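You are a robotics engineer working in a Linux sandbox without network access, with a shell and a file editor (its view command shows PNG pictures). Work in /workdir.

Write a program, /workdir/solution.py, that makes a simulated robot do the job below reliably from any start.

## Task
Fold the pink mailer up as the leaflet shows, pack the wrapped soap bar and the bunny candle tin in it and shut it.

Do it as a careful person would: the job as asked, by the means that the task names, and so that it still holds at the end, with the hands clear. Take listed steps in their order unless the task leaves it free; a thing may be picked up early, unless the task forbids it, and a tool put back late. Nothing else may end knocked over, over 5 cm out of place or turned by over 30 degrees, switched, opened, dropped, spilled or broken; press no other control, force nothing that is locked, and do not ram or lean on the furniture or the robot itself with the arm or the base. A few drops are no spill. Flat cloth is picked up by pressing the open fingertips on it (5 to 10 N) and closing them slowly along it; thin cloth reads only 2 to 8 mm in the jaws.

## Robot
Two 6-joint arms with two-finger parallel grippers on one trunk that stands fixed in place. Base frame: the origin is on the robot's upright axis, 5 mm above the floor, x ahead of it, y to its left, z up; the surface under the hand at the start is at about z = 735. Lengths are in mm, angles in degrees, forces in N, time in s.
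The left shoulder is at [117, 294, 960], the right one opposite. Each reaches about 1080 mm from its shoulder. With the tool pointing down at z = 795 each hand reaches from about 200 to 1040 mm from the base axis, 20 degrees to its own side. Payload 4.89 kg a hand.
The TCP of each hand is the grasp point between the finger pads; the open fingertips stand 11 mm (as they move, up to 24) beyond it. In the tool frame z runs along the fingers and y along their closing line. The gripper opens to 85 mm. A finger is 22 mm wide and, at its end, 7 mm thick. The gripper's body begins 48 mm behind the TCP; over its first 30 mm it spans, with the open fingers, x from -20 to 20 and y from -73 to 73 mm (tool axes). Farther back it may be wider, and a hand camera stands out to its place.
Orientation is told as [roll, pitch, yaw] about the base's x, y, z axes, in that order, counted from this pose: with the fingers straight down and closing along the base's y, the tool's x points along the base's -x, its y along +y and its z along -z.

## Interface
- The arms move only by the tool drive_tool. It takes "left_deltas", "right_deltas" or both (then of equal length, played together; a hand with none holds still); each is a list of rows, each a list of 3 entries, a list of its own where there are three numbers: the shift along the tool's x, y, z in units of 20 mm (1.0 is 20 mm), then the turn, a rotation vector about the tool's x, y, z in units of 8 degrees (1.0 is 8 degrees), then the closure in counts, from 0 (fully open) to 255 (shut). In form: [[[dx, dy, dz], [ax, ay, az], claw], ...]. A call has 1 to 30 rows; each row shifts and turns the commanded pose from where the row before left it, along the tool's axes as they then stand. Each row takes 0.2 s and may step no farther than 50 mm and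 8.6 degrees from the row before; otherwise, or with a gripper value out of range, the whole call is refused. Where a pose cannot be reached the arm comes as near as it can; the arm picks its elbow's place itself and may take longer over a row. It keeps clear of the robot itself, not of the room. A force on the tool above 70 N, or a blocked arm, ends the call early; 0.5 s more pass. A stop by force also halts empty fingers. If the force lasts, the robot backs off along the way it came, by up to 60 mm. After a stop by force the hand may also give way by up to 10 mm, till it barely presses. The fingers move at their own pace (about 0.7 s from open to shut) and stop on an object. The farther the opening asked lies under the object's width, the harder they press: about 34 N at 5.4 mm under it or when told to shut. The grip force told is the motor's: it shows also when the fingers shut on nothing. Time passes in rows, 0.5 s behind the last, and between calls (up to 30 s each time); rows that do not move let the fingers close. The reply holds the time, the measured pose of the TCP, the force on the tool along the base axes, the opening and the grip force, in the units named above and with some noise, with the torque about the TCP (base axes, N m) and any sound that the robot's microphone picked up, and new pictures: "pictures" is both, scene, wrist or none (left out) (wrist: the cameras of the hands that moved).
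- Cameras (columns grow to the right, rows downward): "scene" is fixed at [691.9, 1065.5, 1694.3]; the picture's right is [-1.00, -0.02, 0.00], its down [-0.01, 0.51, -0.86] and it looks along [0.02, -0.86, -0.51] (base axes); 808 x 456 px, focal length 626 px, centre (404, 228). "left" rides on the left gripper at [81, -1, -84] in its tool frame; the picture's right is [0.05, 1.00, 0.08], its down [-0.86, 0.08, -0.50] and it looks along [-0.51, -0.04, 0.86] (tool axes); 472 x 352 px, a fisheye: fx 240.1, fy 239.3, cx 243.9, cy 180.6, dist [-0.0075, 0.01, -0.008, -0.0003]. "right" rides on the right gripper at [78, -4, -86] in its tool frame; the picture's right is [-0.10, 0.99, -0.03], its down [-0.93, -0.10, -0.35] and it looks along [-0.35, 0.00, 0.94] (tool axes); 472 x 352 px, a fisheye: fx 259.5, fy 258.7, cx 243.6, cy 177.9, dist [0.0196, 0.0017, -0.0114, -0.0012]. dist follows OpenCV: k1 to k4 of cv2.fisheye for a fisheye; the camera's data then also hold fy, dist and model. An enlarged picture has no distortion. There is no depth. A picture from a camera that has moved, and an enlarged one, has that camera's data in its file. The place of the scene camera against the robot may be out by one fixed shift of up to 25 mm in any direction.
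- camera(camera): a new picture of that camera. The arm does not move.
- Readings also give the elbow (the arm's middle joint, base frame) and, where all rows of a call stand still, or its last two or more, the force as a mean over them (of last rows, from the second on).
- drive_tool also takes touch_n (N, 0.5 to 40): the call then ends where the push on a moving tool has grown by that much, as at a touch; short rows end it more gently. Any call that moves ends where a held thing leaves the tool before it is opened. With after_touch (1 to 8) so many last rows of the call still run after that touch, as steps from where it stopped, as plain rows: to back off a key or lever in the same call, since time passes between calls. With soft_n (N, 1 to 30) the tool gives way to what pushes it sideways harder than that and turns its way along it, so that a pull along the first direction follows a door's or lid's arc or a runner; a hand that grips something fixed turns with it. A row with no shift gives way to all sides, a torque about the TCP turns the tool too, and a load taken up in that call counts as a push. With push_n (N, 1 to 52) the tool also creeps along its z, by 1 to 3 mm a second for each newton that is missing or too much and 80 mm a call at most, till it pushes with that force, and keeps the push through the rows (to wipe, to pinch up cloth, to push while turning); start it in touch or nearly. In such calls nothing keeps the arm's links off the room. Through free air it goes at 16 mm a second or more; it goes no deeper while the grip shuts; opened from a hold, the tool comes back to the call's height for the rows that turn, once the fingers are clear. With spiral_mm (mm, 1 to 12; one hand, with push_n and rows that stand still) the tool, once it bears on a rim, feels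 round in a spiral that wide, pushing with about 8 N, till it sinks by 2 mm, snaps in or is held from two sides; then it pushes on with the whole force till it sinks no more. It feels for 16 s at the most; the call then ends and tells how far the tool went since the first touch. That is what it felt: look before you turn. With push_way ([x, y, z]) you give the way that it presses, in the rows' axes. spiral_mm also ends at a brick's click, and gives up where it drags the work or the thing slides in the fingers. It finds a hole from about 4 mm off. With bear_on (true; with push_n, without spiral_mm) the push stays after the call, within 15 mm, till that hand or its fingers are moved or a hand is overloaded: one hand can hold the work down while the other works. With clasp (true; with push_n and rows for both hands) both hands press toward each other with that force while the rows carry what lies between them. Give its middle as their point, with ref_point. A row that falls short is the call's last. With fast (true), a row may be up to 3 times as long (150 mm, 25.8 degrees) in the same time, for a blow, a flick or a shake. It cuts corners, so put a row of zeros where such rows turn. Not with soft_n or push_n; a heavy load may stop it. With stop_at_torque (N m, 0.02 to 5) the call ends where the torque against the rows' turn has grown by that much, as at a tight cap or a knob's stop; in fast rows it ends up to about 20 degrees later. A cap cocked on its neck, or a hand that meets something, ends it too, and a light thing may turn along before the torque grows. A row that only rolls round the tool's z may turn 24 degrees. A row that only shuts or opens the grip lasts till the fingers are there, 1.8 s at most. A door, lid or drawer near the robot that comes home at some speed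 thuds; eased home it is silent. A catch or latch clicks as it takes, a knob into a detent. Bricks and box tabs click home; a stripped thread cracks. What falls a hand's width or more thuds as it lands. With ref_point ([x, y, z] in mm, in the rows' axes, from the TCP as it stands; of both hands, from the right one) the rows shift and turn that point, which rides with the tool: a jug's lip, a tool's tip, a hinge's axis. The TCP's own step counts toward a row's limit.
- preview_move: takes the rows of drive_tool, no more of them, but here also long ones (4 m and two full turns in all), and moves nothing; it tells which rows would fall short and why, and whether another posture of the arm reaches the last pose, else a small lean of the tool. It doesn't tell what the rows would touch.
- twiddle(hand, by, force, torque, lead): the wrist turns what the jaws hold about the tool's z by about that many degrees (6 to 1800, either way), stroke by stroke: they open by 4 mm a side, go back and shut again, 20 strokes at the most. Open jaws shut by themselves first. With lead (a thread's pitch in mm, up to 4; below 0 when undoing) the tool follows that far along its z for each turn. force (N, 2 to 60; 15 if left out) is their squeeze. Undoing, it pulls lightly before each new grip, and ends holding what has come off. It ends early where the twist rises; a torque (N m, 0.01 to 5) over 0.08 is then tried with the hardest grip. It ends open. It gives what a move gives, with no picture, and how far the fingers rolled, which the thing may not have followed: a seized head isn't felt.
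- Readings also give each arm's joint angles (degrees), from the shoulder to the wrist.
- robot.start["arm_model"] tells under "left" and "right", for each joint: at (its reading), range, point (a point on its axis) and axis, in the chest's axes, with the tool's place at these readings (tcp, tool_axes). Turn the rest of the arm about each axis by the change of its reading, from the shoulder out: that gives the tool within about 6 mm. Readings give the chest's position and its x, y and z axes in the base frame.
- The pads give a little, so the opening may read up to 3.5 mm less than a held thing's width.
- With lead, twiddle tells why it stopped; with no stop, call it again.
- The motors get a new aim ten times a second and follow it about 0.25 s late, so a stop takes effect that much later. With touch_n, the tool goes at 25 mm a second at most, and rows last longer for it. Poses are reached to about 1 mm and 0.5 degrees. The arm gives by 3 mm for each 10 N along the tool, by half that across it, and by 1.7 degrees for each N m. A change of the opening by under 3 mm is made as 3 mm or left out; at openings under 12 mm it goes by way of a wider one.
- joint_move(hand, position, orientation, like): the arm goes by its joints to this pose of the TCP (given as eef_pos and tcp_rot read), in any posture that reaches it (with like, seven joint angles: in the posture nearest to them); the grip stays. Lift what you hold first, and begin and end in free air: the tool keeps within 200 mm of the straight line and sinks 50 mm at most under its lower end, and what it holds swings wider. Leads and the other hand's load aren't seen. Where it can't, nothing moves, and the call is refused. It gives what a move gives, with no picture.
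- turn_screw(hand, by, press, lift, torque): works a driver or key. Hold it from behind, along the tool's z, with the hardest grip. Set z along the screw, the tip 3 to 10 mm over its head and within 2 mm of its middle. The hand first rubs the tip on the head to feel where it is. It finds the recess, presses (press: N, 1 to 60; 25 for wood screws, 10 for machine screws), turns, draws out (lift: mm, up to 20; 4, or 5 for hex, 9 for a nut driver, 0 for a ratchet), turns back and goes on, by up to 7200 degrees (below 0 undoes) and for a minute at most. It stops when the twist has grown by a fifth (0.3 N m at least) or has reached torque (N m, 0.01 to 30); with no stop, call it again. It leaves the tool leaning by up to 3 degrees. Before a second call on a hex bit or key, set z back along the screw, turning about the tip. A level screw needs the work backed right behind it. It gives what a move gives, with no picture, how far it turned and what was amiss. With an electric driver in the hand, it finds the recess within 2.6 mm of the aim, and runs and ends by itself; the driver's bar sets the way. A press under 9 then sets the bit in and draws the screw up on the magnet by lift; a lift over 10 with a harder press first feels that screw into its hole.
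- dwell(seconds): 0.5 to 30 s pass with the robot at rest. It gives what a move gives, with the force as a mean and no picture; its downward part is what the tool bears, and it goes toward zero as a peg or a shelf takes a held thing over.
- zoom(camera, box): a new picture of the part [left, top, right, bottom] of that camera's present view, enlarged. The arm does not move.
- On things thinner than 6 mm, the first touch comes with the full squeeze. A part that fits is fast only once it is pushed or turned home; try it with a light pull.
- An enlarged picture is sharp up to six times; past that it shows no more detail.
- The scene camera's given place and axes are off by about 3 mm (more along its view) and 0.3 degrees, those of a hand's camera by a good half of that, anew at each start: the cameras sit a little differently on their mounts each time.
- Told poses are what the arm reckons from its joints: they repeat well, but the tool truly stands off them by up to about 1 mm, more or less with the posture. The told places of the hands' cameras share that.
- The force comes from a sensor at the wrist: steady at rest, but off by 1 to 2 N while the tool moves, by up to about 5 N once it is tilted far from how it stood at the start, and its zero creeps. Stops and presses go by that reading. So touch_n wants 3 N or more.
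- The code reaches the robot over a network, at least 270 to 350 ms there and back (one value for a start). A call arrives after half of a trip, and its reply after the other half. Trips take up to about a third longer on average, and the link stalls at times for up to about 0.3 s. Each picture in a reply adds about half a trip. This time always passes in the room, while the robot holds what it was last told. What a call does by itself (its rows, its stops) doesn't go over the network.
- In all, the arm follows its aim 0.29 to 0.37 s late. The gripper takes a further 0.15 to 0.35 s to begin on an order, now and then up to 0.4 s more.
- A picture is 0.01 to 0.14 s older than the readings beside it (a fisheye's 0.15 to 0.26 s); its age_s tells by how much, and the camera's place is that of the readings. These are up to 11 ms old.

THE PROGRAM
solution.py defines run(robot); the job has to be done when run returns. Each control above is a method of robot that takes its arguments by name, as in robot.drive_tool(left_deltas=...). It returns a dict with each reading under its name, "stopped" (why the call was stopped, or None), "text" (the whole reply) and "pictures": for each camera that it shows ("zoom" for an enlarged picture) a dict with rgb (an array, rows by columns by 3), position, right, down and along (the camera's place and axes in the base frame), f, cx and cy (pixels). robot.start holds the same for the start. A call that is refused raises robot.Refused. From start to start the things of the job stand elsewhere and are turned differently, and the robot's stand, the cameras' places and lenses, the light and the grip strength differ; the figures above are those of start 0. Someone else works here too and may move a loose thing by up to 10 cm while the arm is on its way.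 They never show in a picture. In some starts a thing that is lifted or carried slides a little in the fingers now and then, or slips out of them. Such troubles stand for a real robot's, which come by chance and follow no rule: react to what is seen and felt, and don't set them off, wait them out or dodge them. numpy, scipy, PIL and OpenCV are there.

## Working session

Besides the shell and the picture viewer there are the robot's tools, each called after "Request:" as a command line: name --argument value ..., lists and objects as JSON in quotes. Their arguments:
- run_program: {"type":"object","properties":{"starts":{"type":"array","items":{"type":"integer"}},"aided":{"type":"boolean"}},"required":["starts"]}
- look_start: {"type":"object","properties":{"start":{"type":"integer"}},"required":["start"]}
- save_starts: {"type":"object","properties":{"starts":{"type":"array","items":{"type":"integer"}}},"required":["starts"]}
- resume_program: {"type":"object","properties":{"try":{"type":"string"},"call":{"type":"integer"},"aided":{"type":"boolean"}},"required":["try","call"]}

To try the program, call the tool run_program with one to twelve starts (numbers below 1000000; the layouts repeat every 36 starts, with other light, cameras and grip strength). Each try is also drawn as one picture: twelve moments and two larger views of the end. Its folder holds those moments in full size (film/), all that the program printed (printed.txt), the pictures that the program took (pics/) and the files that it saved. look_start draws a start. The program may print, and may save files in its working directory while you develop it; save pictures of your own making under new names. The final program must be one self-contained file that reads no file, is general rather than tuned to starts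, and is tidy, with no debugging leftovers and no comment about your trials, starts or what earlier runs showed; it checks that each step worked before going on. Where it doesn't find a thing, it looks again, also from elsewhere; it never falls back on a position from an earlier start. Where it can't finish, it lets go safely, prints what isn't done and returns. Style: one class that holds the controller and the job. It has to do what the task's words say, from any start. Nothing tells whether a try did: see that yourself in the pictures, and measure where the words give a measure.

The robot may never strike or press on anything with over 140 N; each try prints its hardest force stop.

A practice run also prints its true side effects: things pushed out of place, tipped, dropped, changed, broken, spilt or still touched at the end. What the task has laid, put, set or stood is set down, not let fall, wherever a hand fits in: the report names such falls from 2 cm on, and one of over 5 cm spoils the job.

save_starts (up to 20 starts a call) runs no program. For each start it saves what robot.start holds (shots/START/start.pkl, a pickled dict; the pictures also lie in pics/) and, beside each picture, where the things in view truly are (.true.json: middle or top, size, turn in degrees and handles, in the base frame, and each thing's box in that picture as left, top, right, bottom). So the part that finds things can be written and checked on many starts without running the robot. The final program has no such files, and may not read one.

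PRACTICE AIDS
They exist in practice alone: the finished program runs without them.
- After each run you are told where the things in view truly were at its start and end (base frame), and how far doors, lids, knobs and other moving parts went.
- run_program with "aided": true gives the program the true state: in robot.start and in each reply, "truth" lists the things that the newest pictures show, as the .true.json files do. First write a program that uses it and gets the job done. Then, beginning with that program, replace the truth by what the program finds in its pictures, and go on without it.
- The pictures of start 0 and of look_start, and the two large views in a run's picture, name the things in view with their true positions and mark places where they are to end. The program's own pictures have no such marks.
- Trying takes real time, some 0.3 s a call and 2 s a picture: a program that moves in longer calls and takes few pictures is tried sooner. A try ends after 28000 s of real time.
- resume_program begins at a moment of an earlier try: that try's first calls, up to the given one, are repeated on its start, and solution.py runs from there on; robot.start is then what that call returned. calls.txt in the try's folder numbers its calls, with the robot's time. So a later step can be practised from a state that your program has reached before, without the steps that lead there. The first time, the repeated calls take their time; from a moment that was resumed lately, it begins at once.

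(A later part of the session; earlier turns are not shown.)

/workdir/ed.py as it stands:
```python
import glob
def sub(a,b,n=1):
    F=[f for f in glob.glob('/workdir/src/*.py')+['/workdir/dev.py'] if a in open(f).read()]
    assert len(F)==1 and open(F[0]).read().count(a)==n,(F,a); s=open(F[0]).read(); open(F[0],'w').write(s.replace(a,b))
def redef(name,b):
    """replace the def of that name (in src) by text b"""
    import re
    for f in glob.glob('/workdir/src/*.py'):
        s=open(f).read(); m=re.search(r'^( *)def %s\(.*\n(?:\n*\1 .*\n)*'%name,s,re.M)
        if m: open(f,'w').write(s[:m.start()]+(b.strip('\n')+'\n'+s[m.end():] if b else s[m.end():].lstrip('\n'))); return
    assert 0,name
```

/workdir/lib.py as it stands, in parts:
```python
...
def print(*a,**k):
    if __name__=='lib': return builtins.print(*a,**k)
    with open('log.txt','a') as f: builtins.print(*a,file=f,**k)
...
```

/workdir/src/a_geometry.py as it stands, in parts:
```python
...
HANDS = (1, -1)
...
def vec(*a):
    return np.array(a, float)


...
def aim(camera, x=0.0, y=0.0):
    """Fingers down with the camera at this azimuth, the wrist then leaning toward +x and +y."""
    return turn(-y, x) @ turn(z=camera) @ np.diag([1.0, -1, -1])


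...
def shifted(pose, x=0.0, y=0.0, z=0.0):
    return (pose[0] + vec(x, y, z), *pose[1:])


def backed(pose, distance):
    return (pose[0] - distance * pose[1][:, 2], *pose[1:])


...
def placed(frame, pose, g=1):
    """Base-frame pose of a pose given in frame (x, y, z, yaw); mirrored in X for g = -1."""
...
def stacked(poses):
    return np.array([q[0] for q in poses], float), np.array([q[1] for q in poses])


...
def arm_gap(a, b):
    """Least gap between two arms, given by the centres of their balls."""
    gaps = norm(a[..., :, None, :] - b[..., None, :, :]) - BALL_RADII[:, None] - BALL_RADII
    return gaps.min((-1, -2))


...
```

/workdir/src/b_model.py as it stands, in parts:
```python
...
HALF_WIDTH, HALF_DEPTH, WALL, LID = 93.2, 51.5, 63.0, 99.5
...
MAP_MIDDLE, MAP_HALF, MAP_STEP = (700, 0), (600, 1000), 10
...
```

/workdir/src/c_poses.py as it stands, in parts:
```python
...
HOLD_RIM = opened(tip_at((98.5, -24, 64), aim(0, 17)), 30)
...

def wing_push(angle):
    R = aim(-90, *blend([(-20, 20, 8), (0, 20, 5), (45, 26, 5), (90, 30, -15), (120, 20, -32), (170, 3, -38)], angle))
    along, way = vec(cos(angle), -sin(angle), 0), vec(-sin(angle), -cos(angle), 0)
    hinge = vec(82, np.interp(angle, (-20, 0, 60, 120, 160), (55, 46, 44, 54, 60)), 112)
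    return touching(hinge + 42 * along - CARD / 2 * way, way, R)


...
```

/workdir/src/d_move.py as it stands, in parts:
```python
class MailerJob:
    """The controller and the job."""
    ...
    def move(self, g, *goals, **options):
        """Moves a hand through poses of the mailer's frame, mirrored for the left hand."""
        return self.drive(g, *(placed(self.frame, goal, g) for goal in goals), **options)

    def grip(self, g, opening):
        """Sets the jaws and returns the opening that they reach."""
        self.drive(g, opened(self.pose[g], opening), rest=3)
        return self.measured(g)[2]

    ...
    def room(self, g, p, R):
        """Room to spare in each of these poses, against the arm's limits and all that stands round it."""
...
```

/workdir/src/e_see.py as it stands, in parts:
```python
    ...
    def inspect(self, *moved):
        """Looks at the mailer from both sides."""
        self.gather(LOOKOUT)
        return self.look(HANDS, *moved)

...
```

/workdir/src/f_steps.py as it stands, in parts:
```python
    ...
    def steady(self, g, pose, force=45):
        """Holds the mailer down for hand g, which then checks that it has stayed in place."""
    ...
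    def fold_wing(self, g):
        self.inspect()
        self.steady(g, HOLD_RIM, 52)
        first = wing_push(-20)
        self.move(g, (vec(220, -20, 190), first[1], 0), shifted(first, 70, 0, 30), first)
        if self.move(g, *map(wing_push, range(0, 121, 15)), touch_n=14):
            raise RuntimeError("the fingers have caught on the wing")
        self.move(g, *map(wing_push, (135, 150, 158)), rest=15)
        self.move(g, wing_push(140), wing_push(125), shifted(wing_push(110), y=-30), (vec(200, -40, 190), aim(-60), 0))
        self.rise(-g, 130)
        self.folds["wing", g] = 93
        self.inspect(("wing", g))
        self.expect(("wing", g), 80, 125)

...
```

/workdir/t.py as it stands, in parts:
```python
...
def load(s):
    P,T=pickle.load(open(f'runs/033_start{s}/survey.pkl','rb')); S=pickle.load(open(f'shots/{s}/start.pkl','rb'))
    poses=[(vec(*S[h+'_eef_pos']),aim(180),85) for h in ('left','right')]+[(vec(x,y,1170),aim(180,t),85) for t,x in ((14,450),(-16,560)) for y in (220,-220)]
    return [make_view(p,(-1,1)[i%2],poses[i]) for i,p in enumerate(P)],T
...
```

Request:
resume_program --try "061_start1038" --call 237 --aided true

```text
start 1038: the program ran to its end; ended at 692 s after 28 calls; force stops 0; side effects: gift mailer right side is still touched; gift mailer lid is still touched; gift mailer left dust is still touched; picture: runs/063_start1038/film.png
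truly, at the start (base frame, mm): pink mailer middle [688.0, -288.0, 739.0], turned 128.0 degrees; wrapped soap bar middle [738.0, -579.0, 748.0], turned -118.0 degrees; pink mailer inside top [685.0, -291.0, 741.0], turned 128.0 degrees; bunny candle tin middle [682.0, 16.0, 747.0], turned 39.0 degrees; pink mailer tuck flap middle [496.0, -436.0, 739.0], turned to -0.0 degrees (shut 90.0, open 0.0); pink mailer lid middle [558.0, -388.0, 739.0], turned to -0.0 degrees (shut 90.0, open 0.0); flowered carousel column middle [697.0, 308.0, 797.0], turned -88.0 degrees; pink mailer left lid wing middle [622.0, -472.0, 739.0], turned to 0.0 degrees (shut 90.0, open 0.0); striped carousel roof middle [823.0, 200.0, 760.0], turned -97.0 degrees; pink mailer right lid wing middle [494.0, -305.0, 739.0], turned to 0.0 degrees (shut 90.0, open 0.0); pink mailer right inner wall middle [570.0, -135.0, 739.0], turned to -0.0 degrees (shut 90.0, open 0.0); pink mailer right front ear middle [684.0, -149.0, 739.0], turned to -0.0 degrees (shut 90.0, open 0.0); pink mailer right wall top middle [590.0, -161.0, 739.0], turned to -0.0 degrees (shut 90.0, open 0.0); pink mailer back wall middle [622.0, -339.0, 739.0], turned to -0.0 degrees (shut 90.0, open 0.0); pink mailer right outer wall middle [612.0, -189.0, 739.0], turned to -0.0 degrees (shut 90.0, open 0.0); pink mailer left back ear middle [692.0, -427.0, 739.0], turned to 0.0 degrees (shut 90.0, open 0.0)
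truly, at the end (base frame, mm): pink mailer middle [501.0, -195.0, 739.0], turned -93.0 degrees; wrapped soap bar middle [510.0, -160.0, 751.0], turned -4.0 degrees; pink mailer inside top [505.0, -195.0, 741.0], turned -93.0 degrees; bunny candle tin middle [503.0, -235.0, 750.0], turned 37.0 degrees; pink mailer left lid wing middle [551.0, -93.0, 852.0], turned to 2.4 degrees (shut 90.0, open 0.0); pink mailer right wall top middle [496.0, -285.0, 802.0], turned to 92.7 degrees (shut 90.0, open 0.0); pink mailer right outer wall middle [496.0, -288.0, 771.0], turned to 89.8 degrees (shut 90.0, open 0.0); pink mailer right inner wall middle [496.0, -281.0, 771.0], turned to 86.6 degrees (shut 90.0, open 0.0); pink mailer right lid wing middle [518.0, -277.0, 849.0], turned to 94.2 degrees (shut 90.0, open 0.0); pink mailer left wall top middle [507.0, -105.0, 802.0], turned to 94.3 degrees (shut 90.0, open 0.0); pink mailer lid middle [546.0, -198.0, 852.0], turned to 4.8 degrees (shut 90.0, open 0.0); pink mailer left outer wall middle [507.0, -102.0, 771.0], turned to 89.6 degrees (shut 90.0, open 0.0); pink mailer left inner wall middle [506.0, -109.0, 771.0], turned to 85.1 degrees (shut 90.0, open 0.0); pink mailer tuck flap middle [524.0, -197.0, 924.0], turned to 30.5 degrees (shut 90.0, open 0.0); pink mailer front wall middle [449.0, -192.0, 770.0], turned to 89.4 degrees (shut 90.0, open 0.0); pink mailer back wall middle [552.0, -198.0, 771.0], turned to 91.2 degrees (shut 90.0, open 0.0)
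truly, parts that move: pink mailer tuck flap turns from 90 (shut) to 0 (open) degrees: -0 at the start, -0 to 30.5 on the way, 30.5 at the end; pink mailer lid turns from 90 (shut) to 0 (open) degrees: -0 at the start, -3 to 4.9 on the way, 4.8 at the end; pink mailer left lid wing turns from 90 (shut) to 0 (open) degrees: 0 at the start, 0 to 2.4 on the way, 2.4 at the end; pink mailer right lid wing turns from 90 (shut) to 0 (open) degrees: 0 at the start, 0 to 165.8 on the way, 94.2 at the end; pink mailer right inner wall turns from 90 (shut) to 0 (open) degrees: -0 at the start, -0 to 86.6 on the way, 86.6 at the end; pink mailer right front ear turns from 90 (shut) to 0 (open) degrees: -0 at the start, -0 to -0 on the way, -0 at the end; pink mailer right wall top turns from 90 (shut) to 0 (open) degrees: -0 at the start, -0 to 92.8 on the way, 92.7 at the end; pink mailer back wall turns from 90 (shut) to 0 (open) degrees: -0 at the start, -0 to 91.2 on the way, 91.2 at the end
```

```bash
cd /workdir && ./L 1038 13 | head -50
```

```text
## /workdir/runs/063_start1038
== 13 fold the lid's right wing #0 call 237 t0 cpu1 [529.2 -210.6 737.3 -103.2]
#238 gather:724 r e[0 0 0] F[0 0 0] o85 l e[1 1 0] F[1 0 0] o85 B@[35.8 2. 12.7] y130.2 t0 P@[0.4 -0.1 1.7] y0.2 t0 bw=90 fw=89 liw=85 low=90 lwt=94 riw=86 row=90 rwt=93 tf=30 W@[-38.4 3.1 13.7] y89.2 t0 
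 scan ld 0.35461207513461357
 fit#240 n2 q0.99 ld:0 | P@[0.5 -0.4 1.7] y0.2 t0 bw=90 fw=89 liw=85 low=90 lwt=94 riw=86 row=90 rwt=93 tf=30
#243 hold:732 l e[0 1 14] F[0 -5 29] o32 
#244 hold:737 l e[0 3 24] F[-1 -5 49] o34 
 scan ld 0.673853121362121
 fit#245 n1 q0.97 ld:1 | P@[-0.2 -1.2 1.7] y0.5 t0 bw=90 fw=89 liw=85 low=90 lwt=94 riw=86 row=90 rwt=93 tf=30
#247 fold_wing:1506 r e[0 -1 0] F[1 0 -2] o0 B@[37.3 -1.2 12.7] y128.3 t0 P@[0.6 -2.7 1.7] y-0.7 t0 rlw=124 
#248 fold_wing:1508 r e[0 0 0] F[-1 -1 -2] o0 l=-3 rlw=166 
#249 fold_wing:1509 r e[1 0 0] F[-1 0 0] o0 l=-1 rlw=94 
 ! 250 stopped in row 3 (left hand): the held thing left the tool; the comman
 scan ld -1.7625719180122512
 scan rw 93
 fit#254 n2 q1.00 ld:-2 | P@[0.8 -1.1 1.7] y0.0 t0 bw=89 fw=89 liw=85 low=90 lwt=94 riw=86 rlw=94 row=90 rwt=93 tf=30
== 14 fold the lid's left wing #0 call 254 t666 cpu3 [528.3 -211.5 737.3 -104. ]
 scan ld -1.6826837090487665
 fit#257 n2 q0.99 ld:-2 | P@[0.6 -1.3 1.7] y0.1 t0 bw=89 fw=89 liw=85 low=90 lwt=94 riw=86 rlw=94 row=90 rwt=93 tf=30
#260 hold:732 r e[0 1 14] F[-1 -3 38] o33 
#261 hold:737 r e[0 2 19] F[3 -4 52] o36 
 scan ld -1.9088438218957238
 fit#262 n1 q0.96 ld:-2 | P@[0.9 -1.2 1.7] y-0.0 t0 bw=89 fw=89 liw=85 low=90 lwt=94 riw=86 rlw=94 row=90 rwt=93 tf=30
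 ! 263 stopped in row 3 (right hand): the held thing left the tool; the comma
#264 fold_wing:1505 l e[0 0 0] F[1 0 1] o0 B@[29.9 1.9 12.7] y130.0 t0 P@[-7.7 -0.2 1.7] y0.0 t0 W@[-44.8 3.9 13.7] y89.0 t0 
 ! 265 stopped in row 8 (left hand): the force on the tool changed by as much
#265 fold_wing:1506 l e[0 0 0] F[-1 0 2] o0 B@[28.9 -18.9 12.7] y141.0 t0 P@[-9.4 -30.6 1.7] y11.0 t0 bw=91 llw=2 l=5 W@[-45.6 -30.3 13.7] y100.0 t0 
FAIL 14 RuntimeError('the fingers have caught on the wing')
END t692 P@[-9.4 -30.6 1.7] y11.0 t0 bw=91 fw=89 liw=85 llw=2 low=90 lwt=94 l=5 riw=87 rlw=94 row=90 rwt=93 tf=30
```

```bash
cd /workdir && export OMP_NUM_THREADS=1 OPENBLAS_NUM_THREADS=1 && cat > e1.py <<'E'
from ed import *
sub('''def wing_push(angle):
''','''def wing_pinch(angle, opening):
    """Jaws round the upper edge of a wing that is folded to this angle."""
    return placed(vec(82, HALF_DEPTH, 0, -angle), (vec(40, 0, 130), aim(0, 25), opening))


def wing_push(angle):
    """Fingertips behind a wing that is folded to this angle."""
''')
sub('''        self.inspect()
        self.steady(g, HOLD_RIM, 52)
        first = wing_push(-20)
        self.move(g, (vec(220, -20, 190), first[1], 0), shifted(first, 70, 0, 30), first)
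''','''        """Breaks a wing's crease with a twist, which hardly loads the mailer, then pushes the wing round."""
        self.inspect()
        self.steady(g, HOLD_RIM, 35)
        if self.folds.get(("wing", g), 0) < 10:
            self.move(g, backed(wing_pinch(0, 36), 70), wing_pinch(0, 36), step=20)
            self.grip(g, 0)
            self.move(g, *(wing_pinch(angle, 0) for angle in range(0, 46, 5)))
            self.grip(g, 36)
            self.move(g, backed(wing_pinch(45, 36), 70))
        first = wing_push(-20)
        self.move(g, (vec(220, -20, 190), first[1], 0), shifted(first, 70, 0, 30), first)
''')
E
python3 e1.py; RETRY=0 ./mk 99 061_start1038 13; cat > t27.py <<'E'
exec(open('/workdir/vw.py').read().split("if __name__")[0])
J=[]
for d in sorted(glob.glob('runs/0[56]*/state13.pkl'))[-60:]:
    st,n=pickle.load(open(d,'rb')); j=MailerJob(Rb); j.__dict__.update(st)
    solid=np.arange(0,700,MAP_STEP)[:,None,None]<j.heights; solid[0,0,0]=True; j.distances=(ndimage.distance_transform_edt(~solid)-.5)*MAP_STEP; J.append(j)
o=[]
for j in J:
      for g in HANDS:
        r,b=j.room(g,*stacked([placed(j.frame,backed(wing_pinch(a,0),d),g) for a in (0,20,45) for d in (0,70)])); r2,b2=j.room(-g,*stacked([placed(j.frame,HOLD_RIM,-g)]))
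        o.append((r.min(),r2.min(),arm_gap(b,b2).min()))
print(len(J),np.percentile(o,[0,10,50],axis=0).T.ravel())
E
python3 t27.py
```

```text
resume 061_start1038 call 237
39 [ 73.7  79.2 104.2  73.2 110.2 140.9 141.6 141.6 141.6]
```

Request:
resume_program --try "061_start1038" --call 237 --aided true

```text
start 1038: the program ran to its end; ended at 784 s after 67 calls; force stops 0; side effects: none; picture: runs/064_start1038/film.png
truly, at the start (base frame, mm): pink mailer middle [688.0, -288.0, 739.0], turned 128.0 degrees; wrapped soap bar middle [738.0, -579.0, 748.0], turned -118.0 degrees; pink mailer inside top [685.0, -291.0, 741.0], turned 128.0 degrees; bunny candle tin middle [682.0, 16.0, 747.0], turned 39.0 degrees; pink mailer tuck flap middle [496.0, -436.0, 739.0], turned to -0.0 degrees (shut 90.0, open 0.0); pink mailer lid middle [558.0, -388.0, 739.0], turned to -0.0 degrees (shut 90.0, open 0.0); flowered carousel column middle [697.0, 308.0, 797.0], turned -88.0 degrees; pink mailer left lid wing middle [622.0, -472.0, 739.0], turned to 0.0 degrees (shut 90.0, open 0.0); striped carousel roof middle [823.0, 200.0, 760.0], turned -97.0 degrees; pink mailer right lid wing middle [494.0, -305.0, 739.0], turned to 0.0 degrees (shut 90.0, open 0.0); pink mailer right inner wall middle [570.0, -135.0, 739.0], turned to -0.0 degrees (shut 90.0, open 0.0); pink mailer right front ear middle [684.0, -149.0, 739.0], turned to -0.0 degrees (shut 90.0, open 0.0); pink mailer right wall top middle [590.0, -161.0, 739.0], turned to -0.0 degrees (shut 90.0, open 0.0); pink mailer back wall middle [622.0, -339.0, 739.0], turned to -0.0 degrees (shut 90.0, open 0.0); pink mailer right outer wall middle [612.0, -189.0, 739.0], turned to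 -0.0 degrees (shut 90.0, open 0.0); pink mailer left back ear middle [692.0, -427.0, 739.0], turned to 0.0 degrees (shut 90.0, open 0.0)
truly, at the end (base frame, mm): pink mailer left wall top middle [550.0, -123.0, 802.0], turned to 94.3 degrees (shut 90.0, open 0.0); pink mailer right wall top middle [508.0, -299.0, 802.0], turned to 92.8 degrees (shut 90.0, open 0.0); pink mailer left lid wing middle [549.0, -132.0, 777.0], turned to 92.2 degrees (shut 90.0, open 0.0); pink mailer right lid wing middle [512.0, -290.0, 777.0], turned to 92.5 degrees (shut 90.0, open 0.0); pink mailer left outer wall middle [551.0, -120.0, 771.0], turned to 89.6 degrees (shut 90.0, open 0.0); pink mailer right outer wall middle [507.0, -302.0, 771.0], turned to 89.6 degrees (shut 90.0, open 0.0); pink mailer right inner wall middle [509.0, -295.0, 771.0], turned to 86.5 degrees (shut 90.0, open 0.0); pink mailer left inner wall middle [549.0, -127.0, 771.0], turned to 85.1 degrees (shut 90.0, open 0.0); pink mailer lid middle [529.0, -211.0, 800.0], turned to 91.4 degrees (shut 90.0, open 0.0); pink mailer front wall middle [478.0, -199.0, 770.0], turned to 89.3 degrees (shut 90.0, open 0.0); pink mailer back wall middle [578.0, -223.0, 771.0], turned to 91.1 degrees (shut 90.0, open 0.0)
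truly, parts that move: pink mailer tuck flap turns from 90 (shut) to 0 (open) degrees: -0 at the start, -0 to 118.1 on the way, 88.2 at the end; pink mailer lid turns from 90 (shut) to 0 (open) degrees: -0 at the start, -3 to 91.5 on the way, 91.4 at the end; pink mailer left lid wing turns from 90 (shut) to 0 (open) degrees: 0 at the start, 0 to 162.4 on the way, 92.2 at the end; pink mailer right lid wing turns from 90 (shut) to 0 (open) degrees: 0 at the start, 0 to 162.8 on the way, 92.5 at the end; pink mailer right inner wall turns from 90 (shut) to 0 (open) degrees: -0 at the start, -0 to 86.5 on the way, 86.5 at the end; pink mailer right front ear turns from 90 (shut) to 0 (open) degrees: -0 at the start, -0 to -0 on the way, -0 at the end; pink mailer right wall top turns from 90 (shut) to 0 (open) degrees: -0 at the start, -0 to 92.9 on the way, 92.8 at the end; pink mailer back wall turns from 90 (shut) to 0 (open) degrees: -0 at the start, -0 to 91.2 on the way, 91.1 at the end
The mailer is packed and shut.
```

```bash
cd /workdir && ./L 1038 13 | cut -c1-120 | head -70
```

```text
## /workdir/runs/064_start1038
== 13 fold the lid's right wing #0 call 237 t0 cpu0 [529.2 -210.6 737.3 -103.2]
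#238 gather:730 r e[0 0 0] F[-1 0 0] o85 l e[0 1 0] F[1 0 0] o85 B@[35.8 2. 12.7] y130.2 t0 P@[0.4 -0.1 1.7] y0.2 t0 bw=
 scan ld 0.3404147213034145
 fit#240 n2 q0.99 ld:0 | P@[0.5 -0.3 1.7] y0.2 t0 bw=90 fw=89 liw=85 low=90 lwt=94 riw=86 row=90 rwt=93 tf=30
#243 hold:738 l e[1 1 10] F[0 -3 19] o32 
#244 hold:743 l e[1 3 16] F[0 -5 35] o32 
 scan ld 0.5434909865743462
 fit#245 n1 q0.96 ld:1 | P@[-0.4 -0.8 1.7] y0.5 t0 bw=90 fw=89 liw=85 low=90 lwt=94 riw=86 row=90 rwt=93 tf=30
#248 fold_wing:1514 r e[0 -1 1] F[1 0 0] o3 rlw=45 
#249 grip:702 r e[0 0 0] F[-1 1 -1] o36 rlw=24 
#250 fold_wing:1516 r e[-1 -1 0] F[-1 0 -1] o36 rlw=20 
#252 fold_wing:1519 r e[0 0 0] F[0 0 -1] o0 rlw=121 
#253 fold_wing:1521 r e[0 0 0] F[-1 -1 -1] o0 l=-3 rlw=163 
#254 fold_wing:1522 r e[0 0 0] F[0 -1 0] o0 rlw=93 
 ! 255 stopped in row 3 (left hand): the held thing left the tool; the comman
 scan ld -1.7251733128401123
 scan rw 93
 fit#259 n2 q0.98 ld:-2 | P@[0.1 -0.9 1.7] y0.3 t0 bw=89 fw=89 liw=85 low=90 lwt=94 riw=86 rlw=93 row=90 rwt=93 tf=30
== 14 fold the lid's left wing #0 call 259 t676 cpu3 [529.9 -211.1 737.3 -103.3]
 scan ld -1.7245269249445725
 fit#262 n2 q1.00 ld:-2 | P@[0.2 -0.8 1.7] y0.3 t0 bw=89 fw=89 liw=85 low=90 lwt=94 riw=86 rlw=93 row=90 rwt=93 tf=30
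#265 hold:738 r e[0 1 9] F[0 -2 27] o32 
#266 hold:743 r e[0 1 13] F[0 -3 34] o33 
 scan ld -1.6859236401807616
 fit#267 n1 q0.96 ld:-2 | P@[-0.4 -0.7 1.7] y0.2 t0 bw=89 fw=89 liw=85 low=90 lwt=94 riw=86 rlw=93 row=90 rwt=93 tf=30
#269 grip:702 l e[0 0 0] F[-1 0 0] o3 l=0 
#270 fold_wing:1514 l e[0 0 0] F[1 1 -1] o3 llw=45 
#271 grip:702 l e[-1 -1 0] F[1 1 -1] o36 llw=25 
#272 fold_wing:1516 l e[0 0 -1] F[1 0 -1] o36 llw=20 
#274 fold_wing:1519 l e[-1 0 0] F[-1 1 -2] o0 llw=120 
#275 fold_wing:1521 l e[-1 0 0] F[0 0 -2] o0 llw=162 l=-3 
#276 fold_wing:1522 l e[-1 0 -1] F[0 0 0] o0 llw=92 l=-1 
 ! 277 stopped in row 3 (right hand): the held thing left the tool; the comma
 scan ld -1.724190190423088
 scan lw 93
 fit#281 n2 q0.99 ld:-2 | P@[0.7 -1.2 1.7] y0.4 t0 bw=89 fw=90 liw=85 llw=92 low=90 lwt=94 riw=86 rlw=93 row=90 rwt=93 t
== 15 shut the lid #0 call 281 t728 cpu5 [530.3 -210.6 737.3 -103.4]
#284 hold:738 l e[2 0 10] F[0 -3 21] o31 
#285 hold:743 l e[2 1 16] F[0 -4 33] o33 
 scan ld -1.4800705989170924
 fit#286 n1 q0.96 ld:-1 | P@[0.3 -1.7 1.7] y0.6 t0 bw=89 fw=90 liw=85 llw=92 low=90 lwt=94 riw=86 rlw=92 row=90 rwt=93 t
#289 shut:1534 r e[1 -1 2] F[1 0 3] o51 bw=91 l=21 tf=109 W@[-37.8 3.8 13.7] y89.5 t0 
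#290 shut:1537 r e[0 -1 2] F[0 1 4] o52 l=27 
#291 shut:1537 r e[0 -1 2] F[0 0 4] o52 l=38 tf=113 
#292 shut:1537 r e[0 -1 2] F[-1 -1 4] o52 l=48 tf=115 
#293 shut:1537 r e[0 -1 3] F[-2 -2 5] o52 l=55 tf=117 
#294 shut:1537 r e[0 -1 2] F[-1 -2 6] o52 l=61 
#295 shut:1541 r e[0 0 1] F[0 3 3] o85 l=67 tf=105 
#296 shut:1542 r e[0 -1 1] F[0 0 4] o85 l=89 tf=90 
#297 shut:1543 r e[0 3 9] F[1 5 19] o85 l=92 tf=88 
 ! 300 stopped in row 4 (left hand): the held thing left the tool; the comman
 scan ld 90.0
 fit#304 n2 q1.00 ld:90 | bw=91 fw=89 liw=85 llw=92 low=90 lwt=94 l=91 riw=86 rlw=92 row=90 rwt=93
END t783 bw=91 fw=89 liw=85 llw=92 low=90 lwt=94 l=91 riw=86 rlw=92 row=90 rwt=93
```

```bash
cd /workdir && ./mk final && cp solution.py final_v2.py && awk 'length>120' solution.py; wc -l solution.py
```

```text
1596 solution.py
```

Request:
run_program --starts '[1100,1101,1102,1103,1104,1105,1106,1107,1108,1109,1110,1111]'

```text
start 1100: the program ran to its end; ended at 817 s after 311 calls; force stops 0; side effects: none; picture: runs/065_start1100/film.png
truly, at the start (base frame, mm): pink mailer middle [762.0, -168.0, 738.0], turned 37.0 degrees; wrapped soap bar middle [827.0, 42.0, 747.0], turned -113.0 degrees; pink mailer inside top [759.0, -165.0, 740.0], turned 37.0 degrees; bunny candle tin middle [796.0, -508.0, 745.0], turned 170.0 degrees; pink mailer tuck flap middle [615.0, 25.0, 738.0], turned to -0.0 degrees (shut 90.0, open 0.0); pink mailer lid middle [662.0, -37.0, 738.0], turned to -0.0 degrees (shut 90.0, open 0.0); pink mailer right lid wing middle [746.0, 26.0, 738.0], turned to 0.0 degrees (shut 90.0, open 0.0); pink mailer left inner wall middle [608.0, -286.0, 738.0], turned to -0.0 degrees (shut 90.0, open 0.0); pink mailer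 left wall top middle [635.0, -265.0, 738.0], turned to -0.0 degrees (shut 90.0, open 0.0); pink mailer left front ear middle [722.0, -301.0, 738.0], turned to -0.0 degrees (shut 90.0, open 0.0); pink mailer left lid wing middle [579.0, -101.0, 738.0], turned to 0.0 degrees (shut 90.0, open 0.0); pink mailer back wall middle [711.0, -102.0, 738.0], turned to -0.0 degrees (shut 90.0, open 0.0); pink mailer right back ear middle [802.0, -35.0, 738.0], turned to 0.0 degrees (shut 90.0, open 0.0); pink mailer left outer wall middle [662.0, -244.0, 738.0], turned to -0.0 degrees (shut 90.0, open 0.0); striped carousel roof middle [757.0, 247.0, 759.0], turned -129.0 degrees; pink mailer left back ear middle [623.0, -171.0, 738.0], turned to 0.0 degrees (shut 90.0, open 0.0)
truly, at the end (base frame, mm): pink mailer left wall top middle [565.0, -52.0, 801.0], turned to 93.2 degrees (shut 90.0, open 0.0); pink mailer right wall top middle [550.0, -232.0, 801.0], turned to 92.5 degrees (shut 90.0, open 0.0); pink mailer left lid wing middle [566.0, -62.0, 776.0], turned to 93.0 degrees (shut 90.0, open 0.0); pink mailer right lid wing middle [552.0, -223.0, 776.0], turned to 92.8 degrees (shut 90.0, open 0.0); pink mailer left outer wall middle [565.0, -49.0, 770.0], turned to 89.6 degrees (shut 90.0, open 0.0); pink mailer right outer wall middle [550.0, -235.0, 770.0], turned to 89.6 degrees (shut 90.0, open 0.0); pink mailer left inner wall middle [565.0, -56.0, 770.0], turned to 86.1 degrees (shut 90.0, open 0.0); pink mailer right inner wall middle [550.0, -228.0, 770.0], turned to 86.9 degrees (shut 90.0, open 0.0); pink mailer lid middle [558.0, -142.0, 799.0], turned to 91.4 degrees (shut 90.0, open 0.0); pink mailer front wall middle [506.0, -138.0, 769.0], turned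 to 89.2 degrees (shut 90.0, open 0.0); pink mailer back wall middle [608.0, -146.0, 770.0], turned to 91.2 degrees (shut 90.0, open 0.0); striped carousel roof middle [757.0, 247.0, 759.0], turned -129.0 degrees
truly, parts that move: pink mailer tuck flap turns from 90 (shut) to 0 (open) degrees: -0 at the start, -0 to 117.5 on the way, 88.2 at the end; pink mailer lid turns from 90 (shut) to 0 (open) degrees: -0 at the start, -6.8 to 91.4 on the way, 91.4 at the end; pink mailer right lid wing turns from 90 (shut) to 0 (open) degrees: 0 at the start, 0 to 163.3 on the way, 92.8 at the end; pink mailer left inner wall turns from 90 (shut) to 0 (open) degrees: -0 at the start, -0 to 140.3 on the way, 86.1 at the end; pink mailer left wall top turns from 90 (shut) to 0 (open) degrees: -0 at the start, -0.7 to 94.6 on the way, 93.2 at the end; pink mailer left front ear turns from 90 (shut) to 0 (open) degrees: -0 at the start, -37.6 to 159 on the way, 89.4 at the end; pink mailer left lid wing turns from 90 (shut) to 0 (open) degrees: 0 at the start, 0 to 163.4 on the way, 93 at the end; pink mailer back wall turns from 90 (shut) to 0 (open) degrees: -0 at the start, -0 to 151.3 on the way, 91.2 at the end
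The mailer is packed and shut.

start 1101: the program ran to its end; ended at 796 s after 300 calls; force stops 0; side effects: none; picture: runs/065_start1101/film.png
truly, at the start (base frame, mm): pink mailer middle [803.0, -181.0, 750.0], turned 26.0 degrees; wrapped soap bar middle [921.0, -378.0, 759.0], turned -93.0 degrees; pink mailer inside top [801.0, -177.0, 752.0], turned 26.0 degrees; bunny candle tin middle [913.0, 230.0, 757.0], turned 149.0 degrees; pink mailer left inner wall middle [628.0, -265.0, 750.0], turned to -0.0 degrees (shut 90.0, open 0.0); pink mailer left wall top middle [659.0, -250.0, 750.0], turned to -0.0 degrees (shut 90.0, open 0.0); flowered carousel column middle [664.0, 528.0, 803.0], turned -33.0 degrees; pink mailer left outer wall middle [690.0, -235.0, 750.0], turned to -0.0 degrees (shut 90.0, open 0.0); pink mailer left back ear middle [666.0, -156.0, 750.0], turned to 0.0 degrees (shut 90.0, open 0.0); pink mailer left front ear middle [736.0, -303.0, 750.0], turned to -0.0 degrees (shut 90.0, open 0.0); pink mailer left lid wing middle [637.0, -78.0, 750.0], turned to 0.0 degrees (shut 90.0, open 0.0)
truly, at the end (base frame, mm): pink mailer right wall top middle [497.0, -88.0, 813.0], turned to 92.1 degrees (shut 90.0, open 0.0); pink mailer left wall top middle [523.0, 90.0, 813.0], turned to 93.9 degrees (shut 90.0, open 0.0); pink mailer right lid wing middle [500.0, -79.0, 788.0], turned to 92.6 degrees (shut 90.0, open 0.0); pink mailer left lid wing middle [523.0, 81.0, 788.0], turned to 91.5 degrees (shut 90.0, open 0.0); pink mailer right outer wall middle [496.0, -92.0, 782.0], turned to 89.6 degrees (shut 90.0, open 0.0); pink mailer right inner wall middle [497.0, -85.0, 783.0], turned to 87.2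 degrees (shut 90.0, open 0.0); pink mailer left outer wall middle [524.0, 93.0, 782.0], turned to 89.6 degrees (shut 90.0, open 0.0); pink mailer left inner wall middle [523.0, 86.0, 782.0], turned to 85.4 degrees (shut 90.0, open 0.0); pink mailer lid middle [510.0, 1.0, 811.0], turned to 91.4 degrees (shut 90.0, open 0.0); pink mailer front wall middle [459.0, 9.0, 782.0], turned to 89.2 degrees (shut 90.0, open 0.0); pink mailer back wall middle [560.0, -6.0, 782.0], turned to 91.2 degrees (shut 90.0, open 0.0); striped carousel roof middle [691.0, 386.0, 771.0], turned -65.0 degrees
truly, parts that move: pink mailer left inner wall turns from 90 (shut) to 0 (open) degrees: -0 at the start, -0 to 131.7 on the way, 85.4 at the end; pink mailer left wall top turns from 90 (shut) to 0 (open) degrees: -0 at the start, -0.7 to 94.6 on the way, 93.9 at the end; pink mailer left outer wall turns from 90 (shut) to 0 (open) degrees: -0 at the start, -0 to 90.5 on the way, 89.6 at the end; pink mailer left back ear turns from 90 (shut) to 0 (open) degrees: 0 at the start, -28.4 to 158.3 on the way, 89.5 at the end; pink mailer left front ear turns from 90 (shut) to 0 (open) degrees: -0 at the start, -26.9 to 158.2 on the way, 89.4 at the end; pink mailer left lid wing turns from 90 (shut) to 0 (open) degrees: 0 at the start, 0 to 161.1 on the way, 91.5 at the end; pink mailer back wall turns from 90 (shut) to 0 (open) degrees: -0 at the start, -0 to 148.8 on the way, 91.2 at the end; pink mailer lid turns from 90 (shut) to 0 (open) degrees: -0 at the start, -3 to 91.5 on the way, 91.4 at the end
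The mailer is packed and shut.

start 1102: the program ran to its end; ended at 864 s after 307 calls; force stops 0; side effects: none; picture: runs/065_start1102/film.png
truly, at the start (base frame, mm): pink mailer middle [782.0, -11.0, 740.0], turned 36.0 degrees; wrapped soap bar middle [958.0, -259.0, 750.0], turned 111.0 degrees; pink mailer inside top [779.0, -8.0, 742.0], turned 36.0 degrees; bunny candle tin middle [837.0, 240.0, 748.0], turned 170.0 degrees; pink mailer tuck flap middle [640.0, 185.0, 740.0], turned to -0.0 degrees (shut 90.0, open 0.0); pink mailer lid middle [686.0, 122.0, 740.0], turned to -0.0 degrees (shut 90.0, open 0.0); pink mailer left inner wall middle [624.0, -124.0, 740.0], turned to -0.0 degrees (shut 90.0, open 0.0); pink mailer right lid wing middle [771.0, 184.0, 740.0], turned to 0.0 degrees (shut 90.0, open 0.0); pink mailer left lid wing middle [600.0, 61.0, 740.0], turned to 0.0 degrees (shut 90.0, open 0.0); pink mailer left wall top middle [652.0, -105.0, 740.0], turned to -0.0 degrees (shut 90.0, open 0.0); pink mailer left front ear middle [738.0, -143.0, 740.0], turned to -0.0 degrees (shut 90.0, open 0.0); pink mailer left outer wall middle [680.0, -84.0, 740.0], turned to -0.0 degrees (shut 90.0, open 0.0); pink mailer back wall middle [733.0, 56.0, 740.0], turned to -0.0 degrees (shut 90.0, open 0.0); pink mailer right back ear middle [825.0, 121.0, 740.0], turned to 0.0 degrees (shut 90.0, open 0.0); pink mailer left back ear middle [643.0, -11.0, 740.0], turned to 0.0 degrees (shut 90.0, open 0.0); striped carousel roof middle [690.0, 516.0, 762.0], turned -103.0 degrees
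truly, at the end (base frame, mm): pink mailer right wall top middle [619.0, 28.0, 803.0], turned to 92.4 degrees (shut 90.0, open 0.0); pink mailer left wall top middle [594.0, 207.0, 803.0], turned to 92.9 degrees (shut 90.0, open 0.0); pink mailer right lid wing middle [619.0, 38.0, 778.0], turned to 93.2 degrees (shut 90.0, open 0.0); pink mailer left lid wing middle [597.0, 198.0, 778.0], turned to 93.6 degrees (shut 90.0, open 0.0); pink mailer right outer wall middle [619.0, 25.0, 772.0], turned to 89.6 degrees (shut 90.0, open 0.0); pink mailer left outer wall middle [594.0, 210.0, 772.0], turned to 89.6 degrees (shut 90.0, open 0.0); pink mailer right inner wall middle [618.0, 32.0, 772.0], turned to 86.9 degrees (shut 90.0, open 0.0); pink mailer left inner wall middle [595.0, 203.0, 772.0], turned to 86.5 degrees (shut 90.0, open 0.0); pink mailer lid middle [607.0, 118.0, 801.0], turned to 91.4 degrees (shut 90.0, open 0.0); pink mailer front wall middle [555.0, 111.0, 771.0], turned to 89.2 degrees (shut 90.0, open 0.0); pink mailer back wall middle [657.0, 125.0, 772.0], turned to 91.2 degrees (shut 90.0, open 0.0); striped carousel roof middle [690.0, 516.0, 762.0], turned -103.0 degrees; flowered carousel column middle [609.0, 637.0, 798.0], turned -45.0 degrees
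truly, parts that move: pink mailer tuck flap turns from 90 (shut) to 0 (open) degrees: -0 at the start, -0 to 116.6 on the way, 88.1 at the end; pink mailer lid turns from 90 (shut) to 0 (open) degrees: -0 at the start, -8.8 to 91.5 on the way, 91.4 at the end; pink mailer left inner wall turns from 90 (shut) to 0 (open) degrees: -0 at the start, -0 to 134.7 on the way, 86.5 at the end; pink mailer right lid wing turns from 90 (shut) to 0 (open) degrees: 0 at the start, -0.3 to 162.8 on the way, 93.2 at the end; pink mailer left lid wing turns from 90 (shut) to 0 (open) degrees: 0 at the start, 0 to 164.1 on the way, 93.6 at the end; pink mailer left wall top turns from 90 (shut) to 0 (open) degrees: -0 at the start, -0.8 to 94.2 on the way, 92.9 at the end; pink mailer left front ear turns from 90 (shut) to 0 (open) degrees: -0 at the start, -47.9 to 158.8 on the way, 89.4 at the end; pink mailer left outer wall turns from 90 (shut) to 0 (open) degrees: -0 at the start, -0.1 to 90.5 on the way, 89.6 at the end
The mailer is packed and shut.

start 1103: the program ran to its end; ended at 858 s after 330 calls; force stops 0; side effects: none; picture: runs/065_start1103/film.png
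truly, at the start (base frame, mm): pink mailer middle [769.0, -299.0, 738.0], turned 108.0 degrees; wrapped soap bar middle [731.0, -16.0, 747.0], turned 140.0 degrees; pink mailer inside top [765.0, -300.0, 739.0], turned 108.0 degrees; bunny candle tin middle [698.0, -532.0, 745.0], turned -82.0 degrees; pink mailer right inner wall middle [708.0, -115.0, 738.0], turned to -0.0 degrees (shut 90.0, open 0.0); pink mailer right wall top middle [718.0, -147.0, 738.0], turned to -0.0 degrees (shut 90.0, open 0.0); pink mailer right back ear middle [656.0, -218.0, 738.0], turned to 0.0 degrees (shut 90.0, open 0.0); pink mailer right lid wing middle [580.0, -251.0, 738.0], turned to 0.0 degrees (shut 90.0, open 0.0); pink mailer tuck flap middle [539.0, -375.0, 738.0], turned to -0.0 degrees (shut 90.0, open 0.0); pink mailer right outer wall middle [729.0, -180.0, 738.0], turned to -0.0 degrees (shut 90.0, open 0.0); pink mailer lid middle [613.0, -351.0, 738.0], turned to -0.0 degrees (shut 90.0, open 0.0); pink mailer left lid wing middle [646.0, -450.0, 738.0], turned to 0.0 degrees (shut 90.0, open 0.0); pink mailer right front ear middle [811.0, -166.0, 738.0], turned to -0.0 degrees (shut 90.0, open 0.0); pink mailer back wall middle [690.0, -325.0, 738.0], turned to -0.0 degrees (shut 90.0, open 0.0); pink mailer left back ear middle [727.0, -431.0, 738.0], turned to 0.0 degrees (shut 90.0, open 0.0); striped carousel roof middle [727.0, 290.0, 760.0], turned -43.0 degrees
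truly, at the end (base frame, mm): pink mailer left wall top middle [537.0, -38.0, 800.0], turned to 93.2 degrees (shut 90.0, open 0.0); pink mailer right wall top middle [492.0, -213.0, 800.0], turned to 92.5 degrees (shut 90.0, open 0.0); pink mailer left lid wing middle [536.0, -48.0, 775.0], turned to 93.5 degrees (shut 90.0, open 0.0); pink mailer left outer wall middle [538.0, -35.0, 769.0], turned to 89.6 degrees (shut 90.0, open 0.0); pink mailer right outer wall middle [491.0, -216.0, 769.0], turned to 89.6 degrees (shut 90.0, open 0.0); pink mailer left inner wall middle [537.0, -42.0, 770.0], turned to 86.1 degrees (shut 90.0, open 0.0); pink mailer right inner wall middle [493.0, -209.0, 770.0], turned to 86.9 degrees (shut 90.0, open 0.0); pink mailer lid middle [515.0, -126.0, 798.0], turned to 91.4 degrees (shut 90.0, open 0.0); pink mailer front wall middle [465.0, -113.0, 769.0], turned to 89.2 degrees (shut 90.0, open 0.0); pink mailer back wall middle [564.0, -138.0, 769.0], turned to 91.2 degrees (shut 90.0, open 0.0); striped carousel roof middle [727.0, 290.0, 760.0], turned -43.0 degrees
truly, parts that move: pink mailer right inner wall turns from 90 (shut) to 0 (open) degrees: -0 at the start, -0 to 132.1 on the way, 86.9 at the end; pink mailer right wall top turns from 90 (shut) to 0 (open) degrees: -0 at the start, -0.8 to 94.9 on the way, 92.5 at the end; pink mailer right back ear turns from 90 (shut) to 0 (open) degrees: 0 at the start, -44.3 to 155.8 on the way, 89.4 at the end; pink mailer right lid wing turns from 90 (shut) to 0 (open) degrees: 0 at the start, 0 to 163.1 on the way, 92.7 at the end; pink mailer tuck flap turns from 90 (shut) to 0 (open) degrees: -0 at the start, -0 to 118 on the way, 88.2 at the end; pink mailer right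 outer wall turns from 90 (shut) to 0 (open) degrees: -0 at the start, -0.1 to 90.5 on the way, 89.6 at the end; pink mailer lid turns from 90 (shut) to 0 (open) degrees: -0 at the start, -3.7 to 91.5 on the way, 91.4 at the end; pink mailer left lid wing turns from 90 (shut) to 0 (open) degrees: 0 at the start, -0.2 to 164.5 on the way, 93.5 at the end
Could not pack the soap: the load has slipped out of the jaws.
The mailer is packed and shut.

start 1104: the program ran to its end; ended at 858 s after 328 calls; force stops 0; side effects: none; picture: runs/065_start1104/film.png
truly, at the start (base frame, mm): pink mailer middle [767.0, -218.0, 750.0], turned 64.0 degrees; wrapped soap bar middle [892.0, 27.0, 759.0], turned 173.0 degrees; pink mailer inside top [763.0, -216.0, 752.0], turned 64.0 degrees; bunny candle tin middle [874.0, -503.0, 758.0], turned -32.0 degrees; pink mailer left lid wing middle [573.0, -241.0, 750.0], turned to 0.0 degrees (shut 90.0, open 0.0); pink mailer left inner wall middle [683.0, -392.0, 750.0], turned to -0.0 degrees (shut 90.0, open 0.0); pink mailer left back ear middle [645.0, -284.0, 750.0], turned to 0.0 degrees (shut 90.0, open 0.0); pink mailer left wall top middle [698.0, -362.0, 750.0], turned to -0.0 degrees (shut 90.0, open 0.0); pink mailer left outer wall middle [713.0, -330.0, 750.0], turned to -0.0 degrees (shut 90.0, open 0.0); pink mailer right lid wing middle [665.0, -52.0, 750.0], turned to 0.0 degrees (shut 90.0, open 0.0); pink mailer lid middle [619.0, -146.0, 750.0], turned to -0.0 degrees (shut 90.0, open 0.0); pink mailer tuck flap middle [549.0, -113.0, 750.0], turned to -0.0 degrees (shut 90.0, open 0.0); pink mailer back wall middle [692.0, -182.0, 750.0], turned to -0.0 degrees (shut 90.0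, open 0.0); pink mailer left front ear middle [792.0, -355.0, 750.0], turned to -0.0 degrees (shut 90.0, open 0.0); pink mailer right back ear middle [743.0, -81.0, 750.0], turned to 0.0 degrees (shut 90.0, open 0.0)
truly, at the end (base frame, mm): pink mailer left wall top middle [572.0, -22.0, 813.0], turned to 93.0 degrees (shut 90.0, open 0.0); pink mailer right wall top middle [552.0, -202.0, 813.0], turned to 92.9 degrees (shut 90.0, open 0.0); pink mailer left lid wing middle [572.0, -31.0, 788.0], turned to 92.2 degrees (shut 90.0, open 0.0); pink mailer right lid wing middle [555.0, -193.0, 788.0], turned to 92.4 degrees (shut 90.0, open 0.0); pink mailer left outer wall middle [572.0, -19.0, 782.0], turned to 89.6 degrees (shut 90.0, open 0.0); pink mailer right outer wall middle [552.0, -205.0, 782.0], turned to 89.6 degrees (shut 90.0, open 0.0); pink mailer left inner wall middle [571.0, -26.0, 782.0], turned to 86.3 degrees (shut 90.0, open 0.0); pink mailer right inner wall middle [553.0, -198.0, 782.0], turned to 86.5 degrees (shut 90.0, open 0.0); pink mailer lid middle [562.0, -112.0, 811.0], turned to 91.4 degrees (shut 90.0, open 0.0); pink mailer front wall middle [510.0, -106.0, 782.0], turned to 89.2 degrees (shut 90.0, open 0.0); pink mailer tuck flap middle [513.0, -107.0, 781.0], turned to 88.1 degrees (shut 90.0, open 0.0); pink mailer back wall middle [613.0, -117.0, 782.0], turned to 91.2 degrees (shut 90.0, open 0.0)
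truly, parts that move: pink mailer left lid wing turns from 90 (shut) to 0 (open) degrees: 0 at the start, 0 to 162.2 on the way, 92.2 at the end; pink mailer left inner wall turns from 90 (shut) to 0 (open) degrees: -0 at the start, -0 to 130.5 on the way, 86.3 at the end; pink mailer left back ear turns from 90 (shut) to 0 (open) degrees: 0 at the start, -38.3 to 157.7 on the way, 89.5 at the end; pink mailer left wall top turns from 90 (shut) to 0 (open) degrees: -0 at the start, -0.8 to 94.1 on the way, 93 at the end; pink mailer left outer wall turns from 90 (shut) to 0 (open) degrees: -0 at the start, -0.1 to 90.4 on the way, 89.6 at the end; pink mailer right lid wing turns from 90 (shut) to 0 (open) degrees: 0 at the start, 0 to 162.8 on the way, 92.4 at the end; pink mailer lid turns from 90 (shut) to 0 (open) degrees: -0 at the start, -2.8 to 91.5 on the way, 91.4 at the end; pink mailer tuck flap turns from 90 (shut) to 0 (open) degrees: -0 at the start, -0 to 115.3 on the way, 88.1 at the end
Could not pack the tin: the tin is not in the jaws.
The mailer is packed and shut.

start 1105: the program ran to its end; ended at 794 s after 298 calls; force stops 0; side effects: none; picture: runs/065_start1105/film.png
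truly, at the start (base frame, mm): pink mailer middle [727.0, 15.0, 746.0], turned -88.0 degrees; wrapped soap bar middle [894.0, -317.0, 754.0], turned 80.0 degrees; pink mailer inside top [731.0, 15.0, 747.0], turned -88.0 degrees; bunny candle tin middle [934.0, 290.0, 754.0], turned -136.0 degrees; striped carousel roof middle [694.0, 520.0, 767.0], turned -116.0 degrees; pink mailer left inner wall middle [721.0, 209.0, 746.0], turned to -0.0 degrees (shut 90.0, open 0.0); pink mailer left wall top middle [722.0, 175.0, 746.0], turned to -0.0 degrees (shut 90.0, open 0.0); pink mailer left outer wall middle [724.0, 140.0, 746.0], turned to -0.0 degrees (shut 90.0, open 0.0); flowered carousel column middle [604.0, 628.0, 797.0], turned -51.0 degrees; pink mailer left front ear middle [642.0, 125.0, 746.0], turned to -0.0 degrees (shut 90.0, open 0.0); pink mailer right front ear middle [649.0, -100.0, 746.0], turned to -0.0 degrees (shut 90.0, open 0.0); pink mailer left back ear middle [805.0, 130.0, 746.0], turned to 0.0 degrees (shut 90.0, open 0.0); pink mailer right inner wall middle [733.0, -178.0, 746.0], turned to -0.0 degrees (shut 90.0, open 0.0); pink mailer right wall top middle [732.0, -145.0, 746.0], turned to -0.0 degrees (shut 90.0, open 0.0); pink mailer right outer wall middle [731.0, -110.0, 746.0], turned to -0.0 degrees (shut 90.0, open 0.0); pink mailer left lid wing middle [888.0, 125.0, 746.0], turned to 0.0 degrees (shut 90.0, open 0.0)
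truly, at the end (base frame, mm): pink mailer right wall top middle [564.0, 34.0, 809.0], turned to 91.9 degrees (shut 90.0, open 0.0); pink mailer left wall top middle [570.0, 214.0, 809.0], turned to 93.3 degrees (shut 90.0, open 0.0); pink mailer right lid wing middle [566.0, 43.0, 783.0], turned to 91.9 degrees (shut 90.0, open 0.0); pink mailer left lid wing middle [571.0, 205.0, 783.0], turned to 92.2 degrees (shut 90.0, open 0.0); pink mailer right outer wall middle [564.0, 31.0, 778.0], turned to 89.6 degrees (shut 90.0, open 0.0); pink mailer left outer wall middle [570.0, 218.0, 778.0], turned to 89.6 degrees (shut 90.0, open 0.0); pink mailer right inner wall middle [564.0, 38.0, 778.0], turned to 87.4 degrees (shut 90.0, open 0.0); pink mailer left inner wall middle [570.0, 210.0, 778.0], turned to 86.0 degrees (shut 90.0, open 0.0); pink mailer lid middle [567.0, 124.0, 806.0], turned to 91.4 degrees (shut 90.0, open 0.0); pink mailer front wall middle [515.0, 126.0, 777.0], turned to 89.2 degrees (shut 90.0, open 0.0); pink mailer back wall middle [618.0, 122.0, 777.0], turned to 91.2 degrees (shut 90.0, open 0.0); striped carousel roof middle [694.0, 520.0, 767.0], turned -116.0 degrees; flowered carousel column middle [604.0, 628.0, 797.0], turned -51.0 degrees
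truly, parts that move: pink mailer left inner wall turns from 90 (shut) to 0 (open) degrees: -0 at the start, -0 to 130.8 on the way, 86 at the end; pink mailer left wall top turns from 90 (shut) to 0 (open) degrees: -0 at the start, -0.8 to 95 on the way, 93.3 at the end; pink mailer left outer wall turns from 90 (shut) to 0 (open) degrees: -0 at the start, -0.1 to 90.5 on the way, 89.6 at the end; pink mailer left front ear turns from 90 (shut) to 0 (open) degrees: -0 at the start, -48.5 to 160.8 on the way, 89.4 at the end; pink mailer right front ear turns from 90 (shut) to 0 (open) degrees: -0 at the start, -48.5 to 159.2 on the way, 89.4 at the end; pink mailer left back ear turns from 90 (shut) to 0 (open) degrees: 0 at the start, -38.5 to 156.7 on the way, 89.5 at the end; pink mailer right inner wall turns from 90 (shut) to 0 (open) degrees: -0 at the start, -0 to 130.5 on the way, 87.4 at the end; pink mailer right wall top turns from 90 (shut) to 0 (open) degrees: -0 at the start, -0.7 to 94 on the way, 91.9 at the end
The mailer is packed and shut.

start 1106: the program ran to its end; ended at 905 s after 351 calls; force stops 0; side effects: none; picture: runs/065_start1106/film.png
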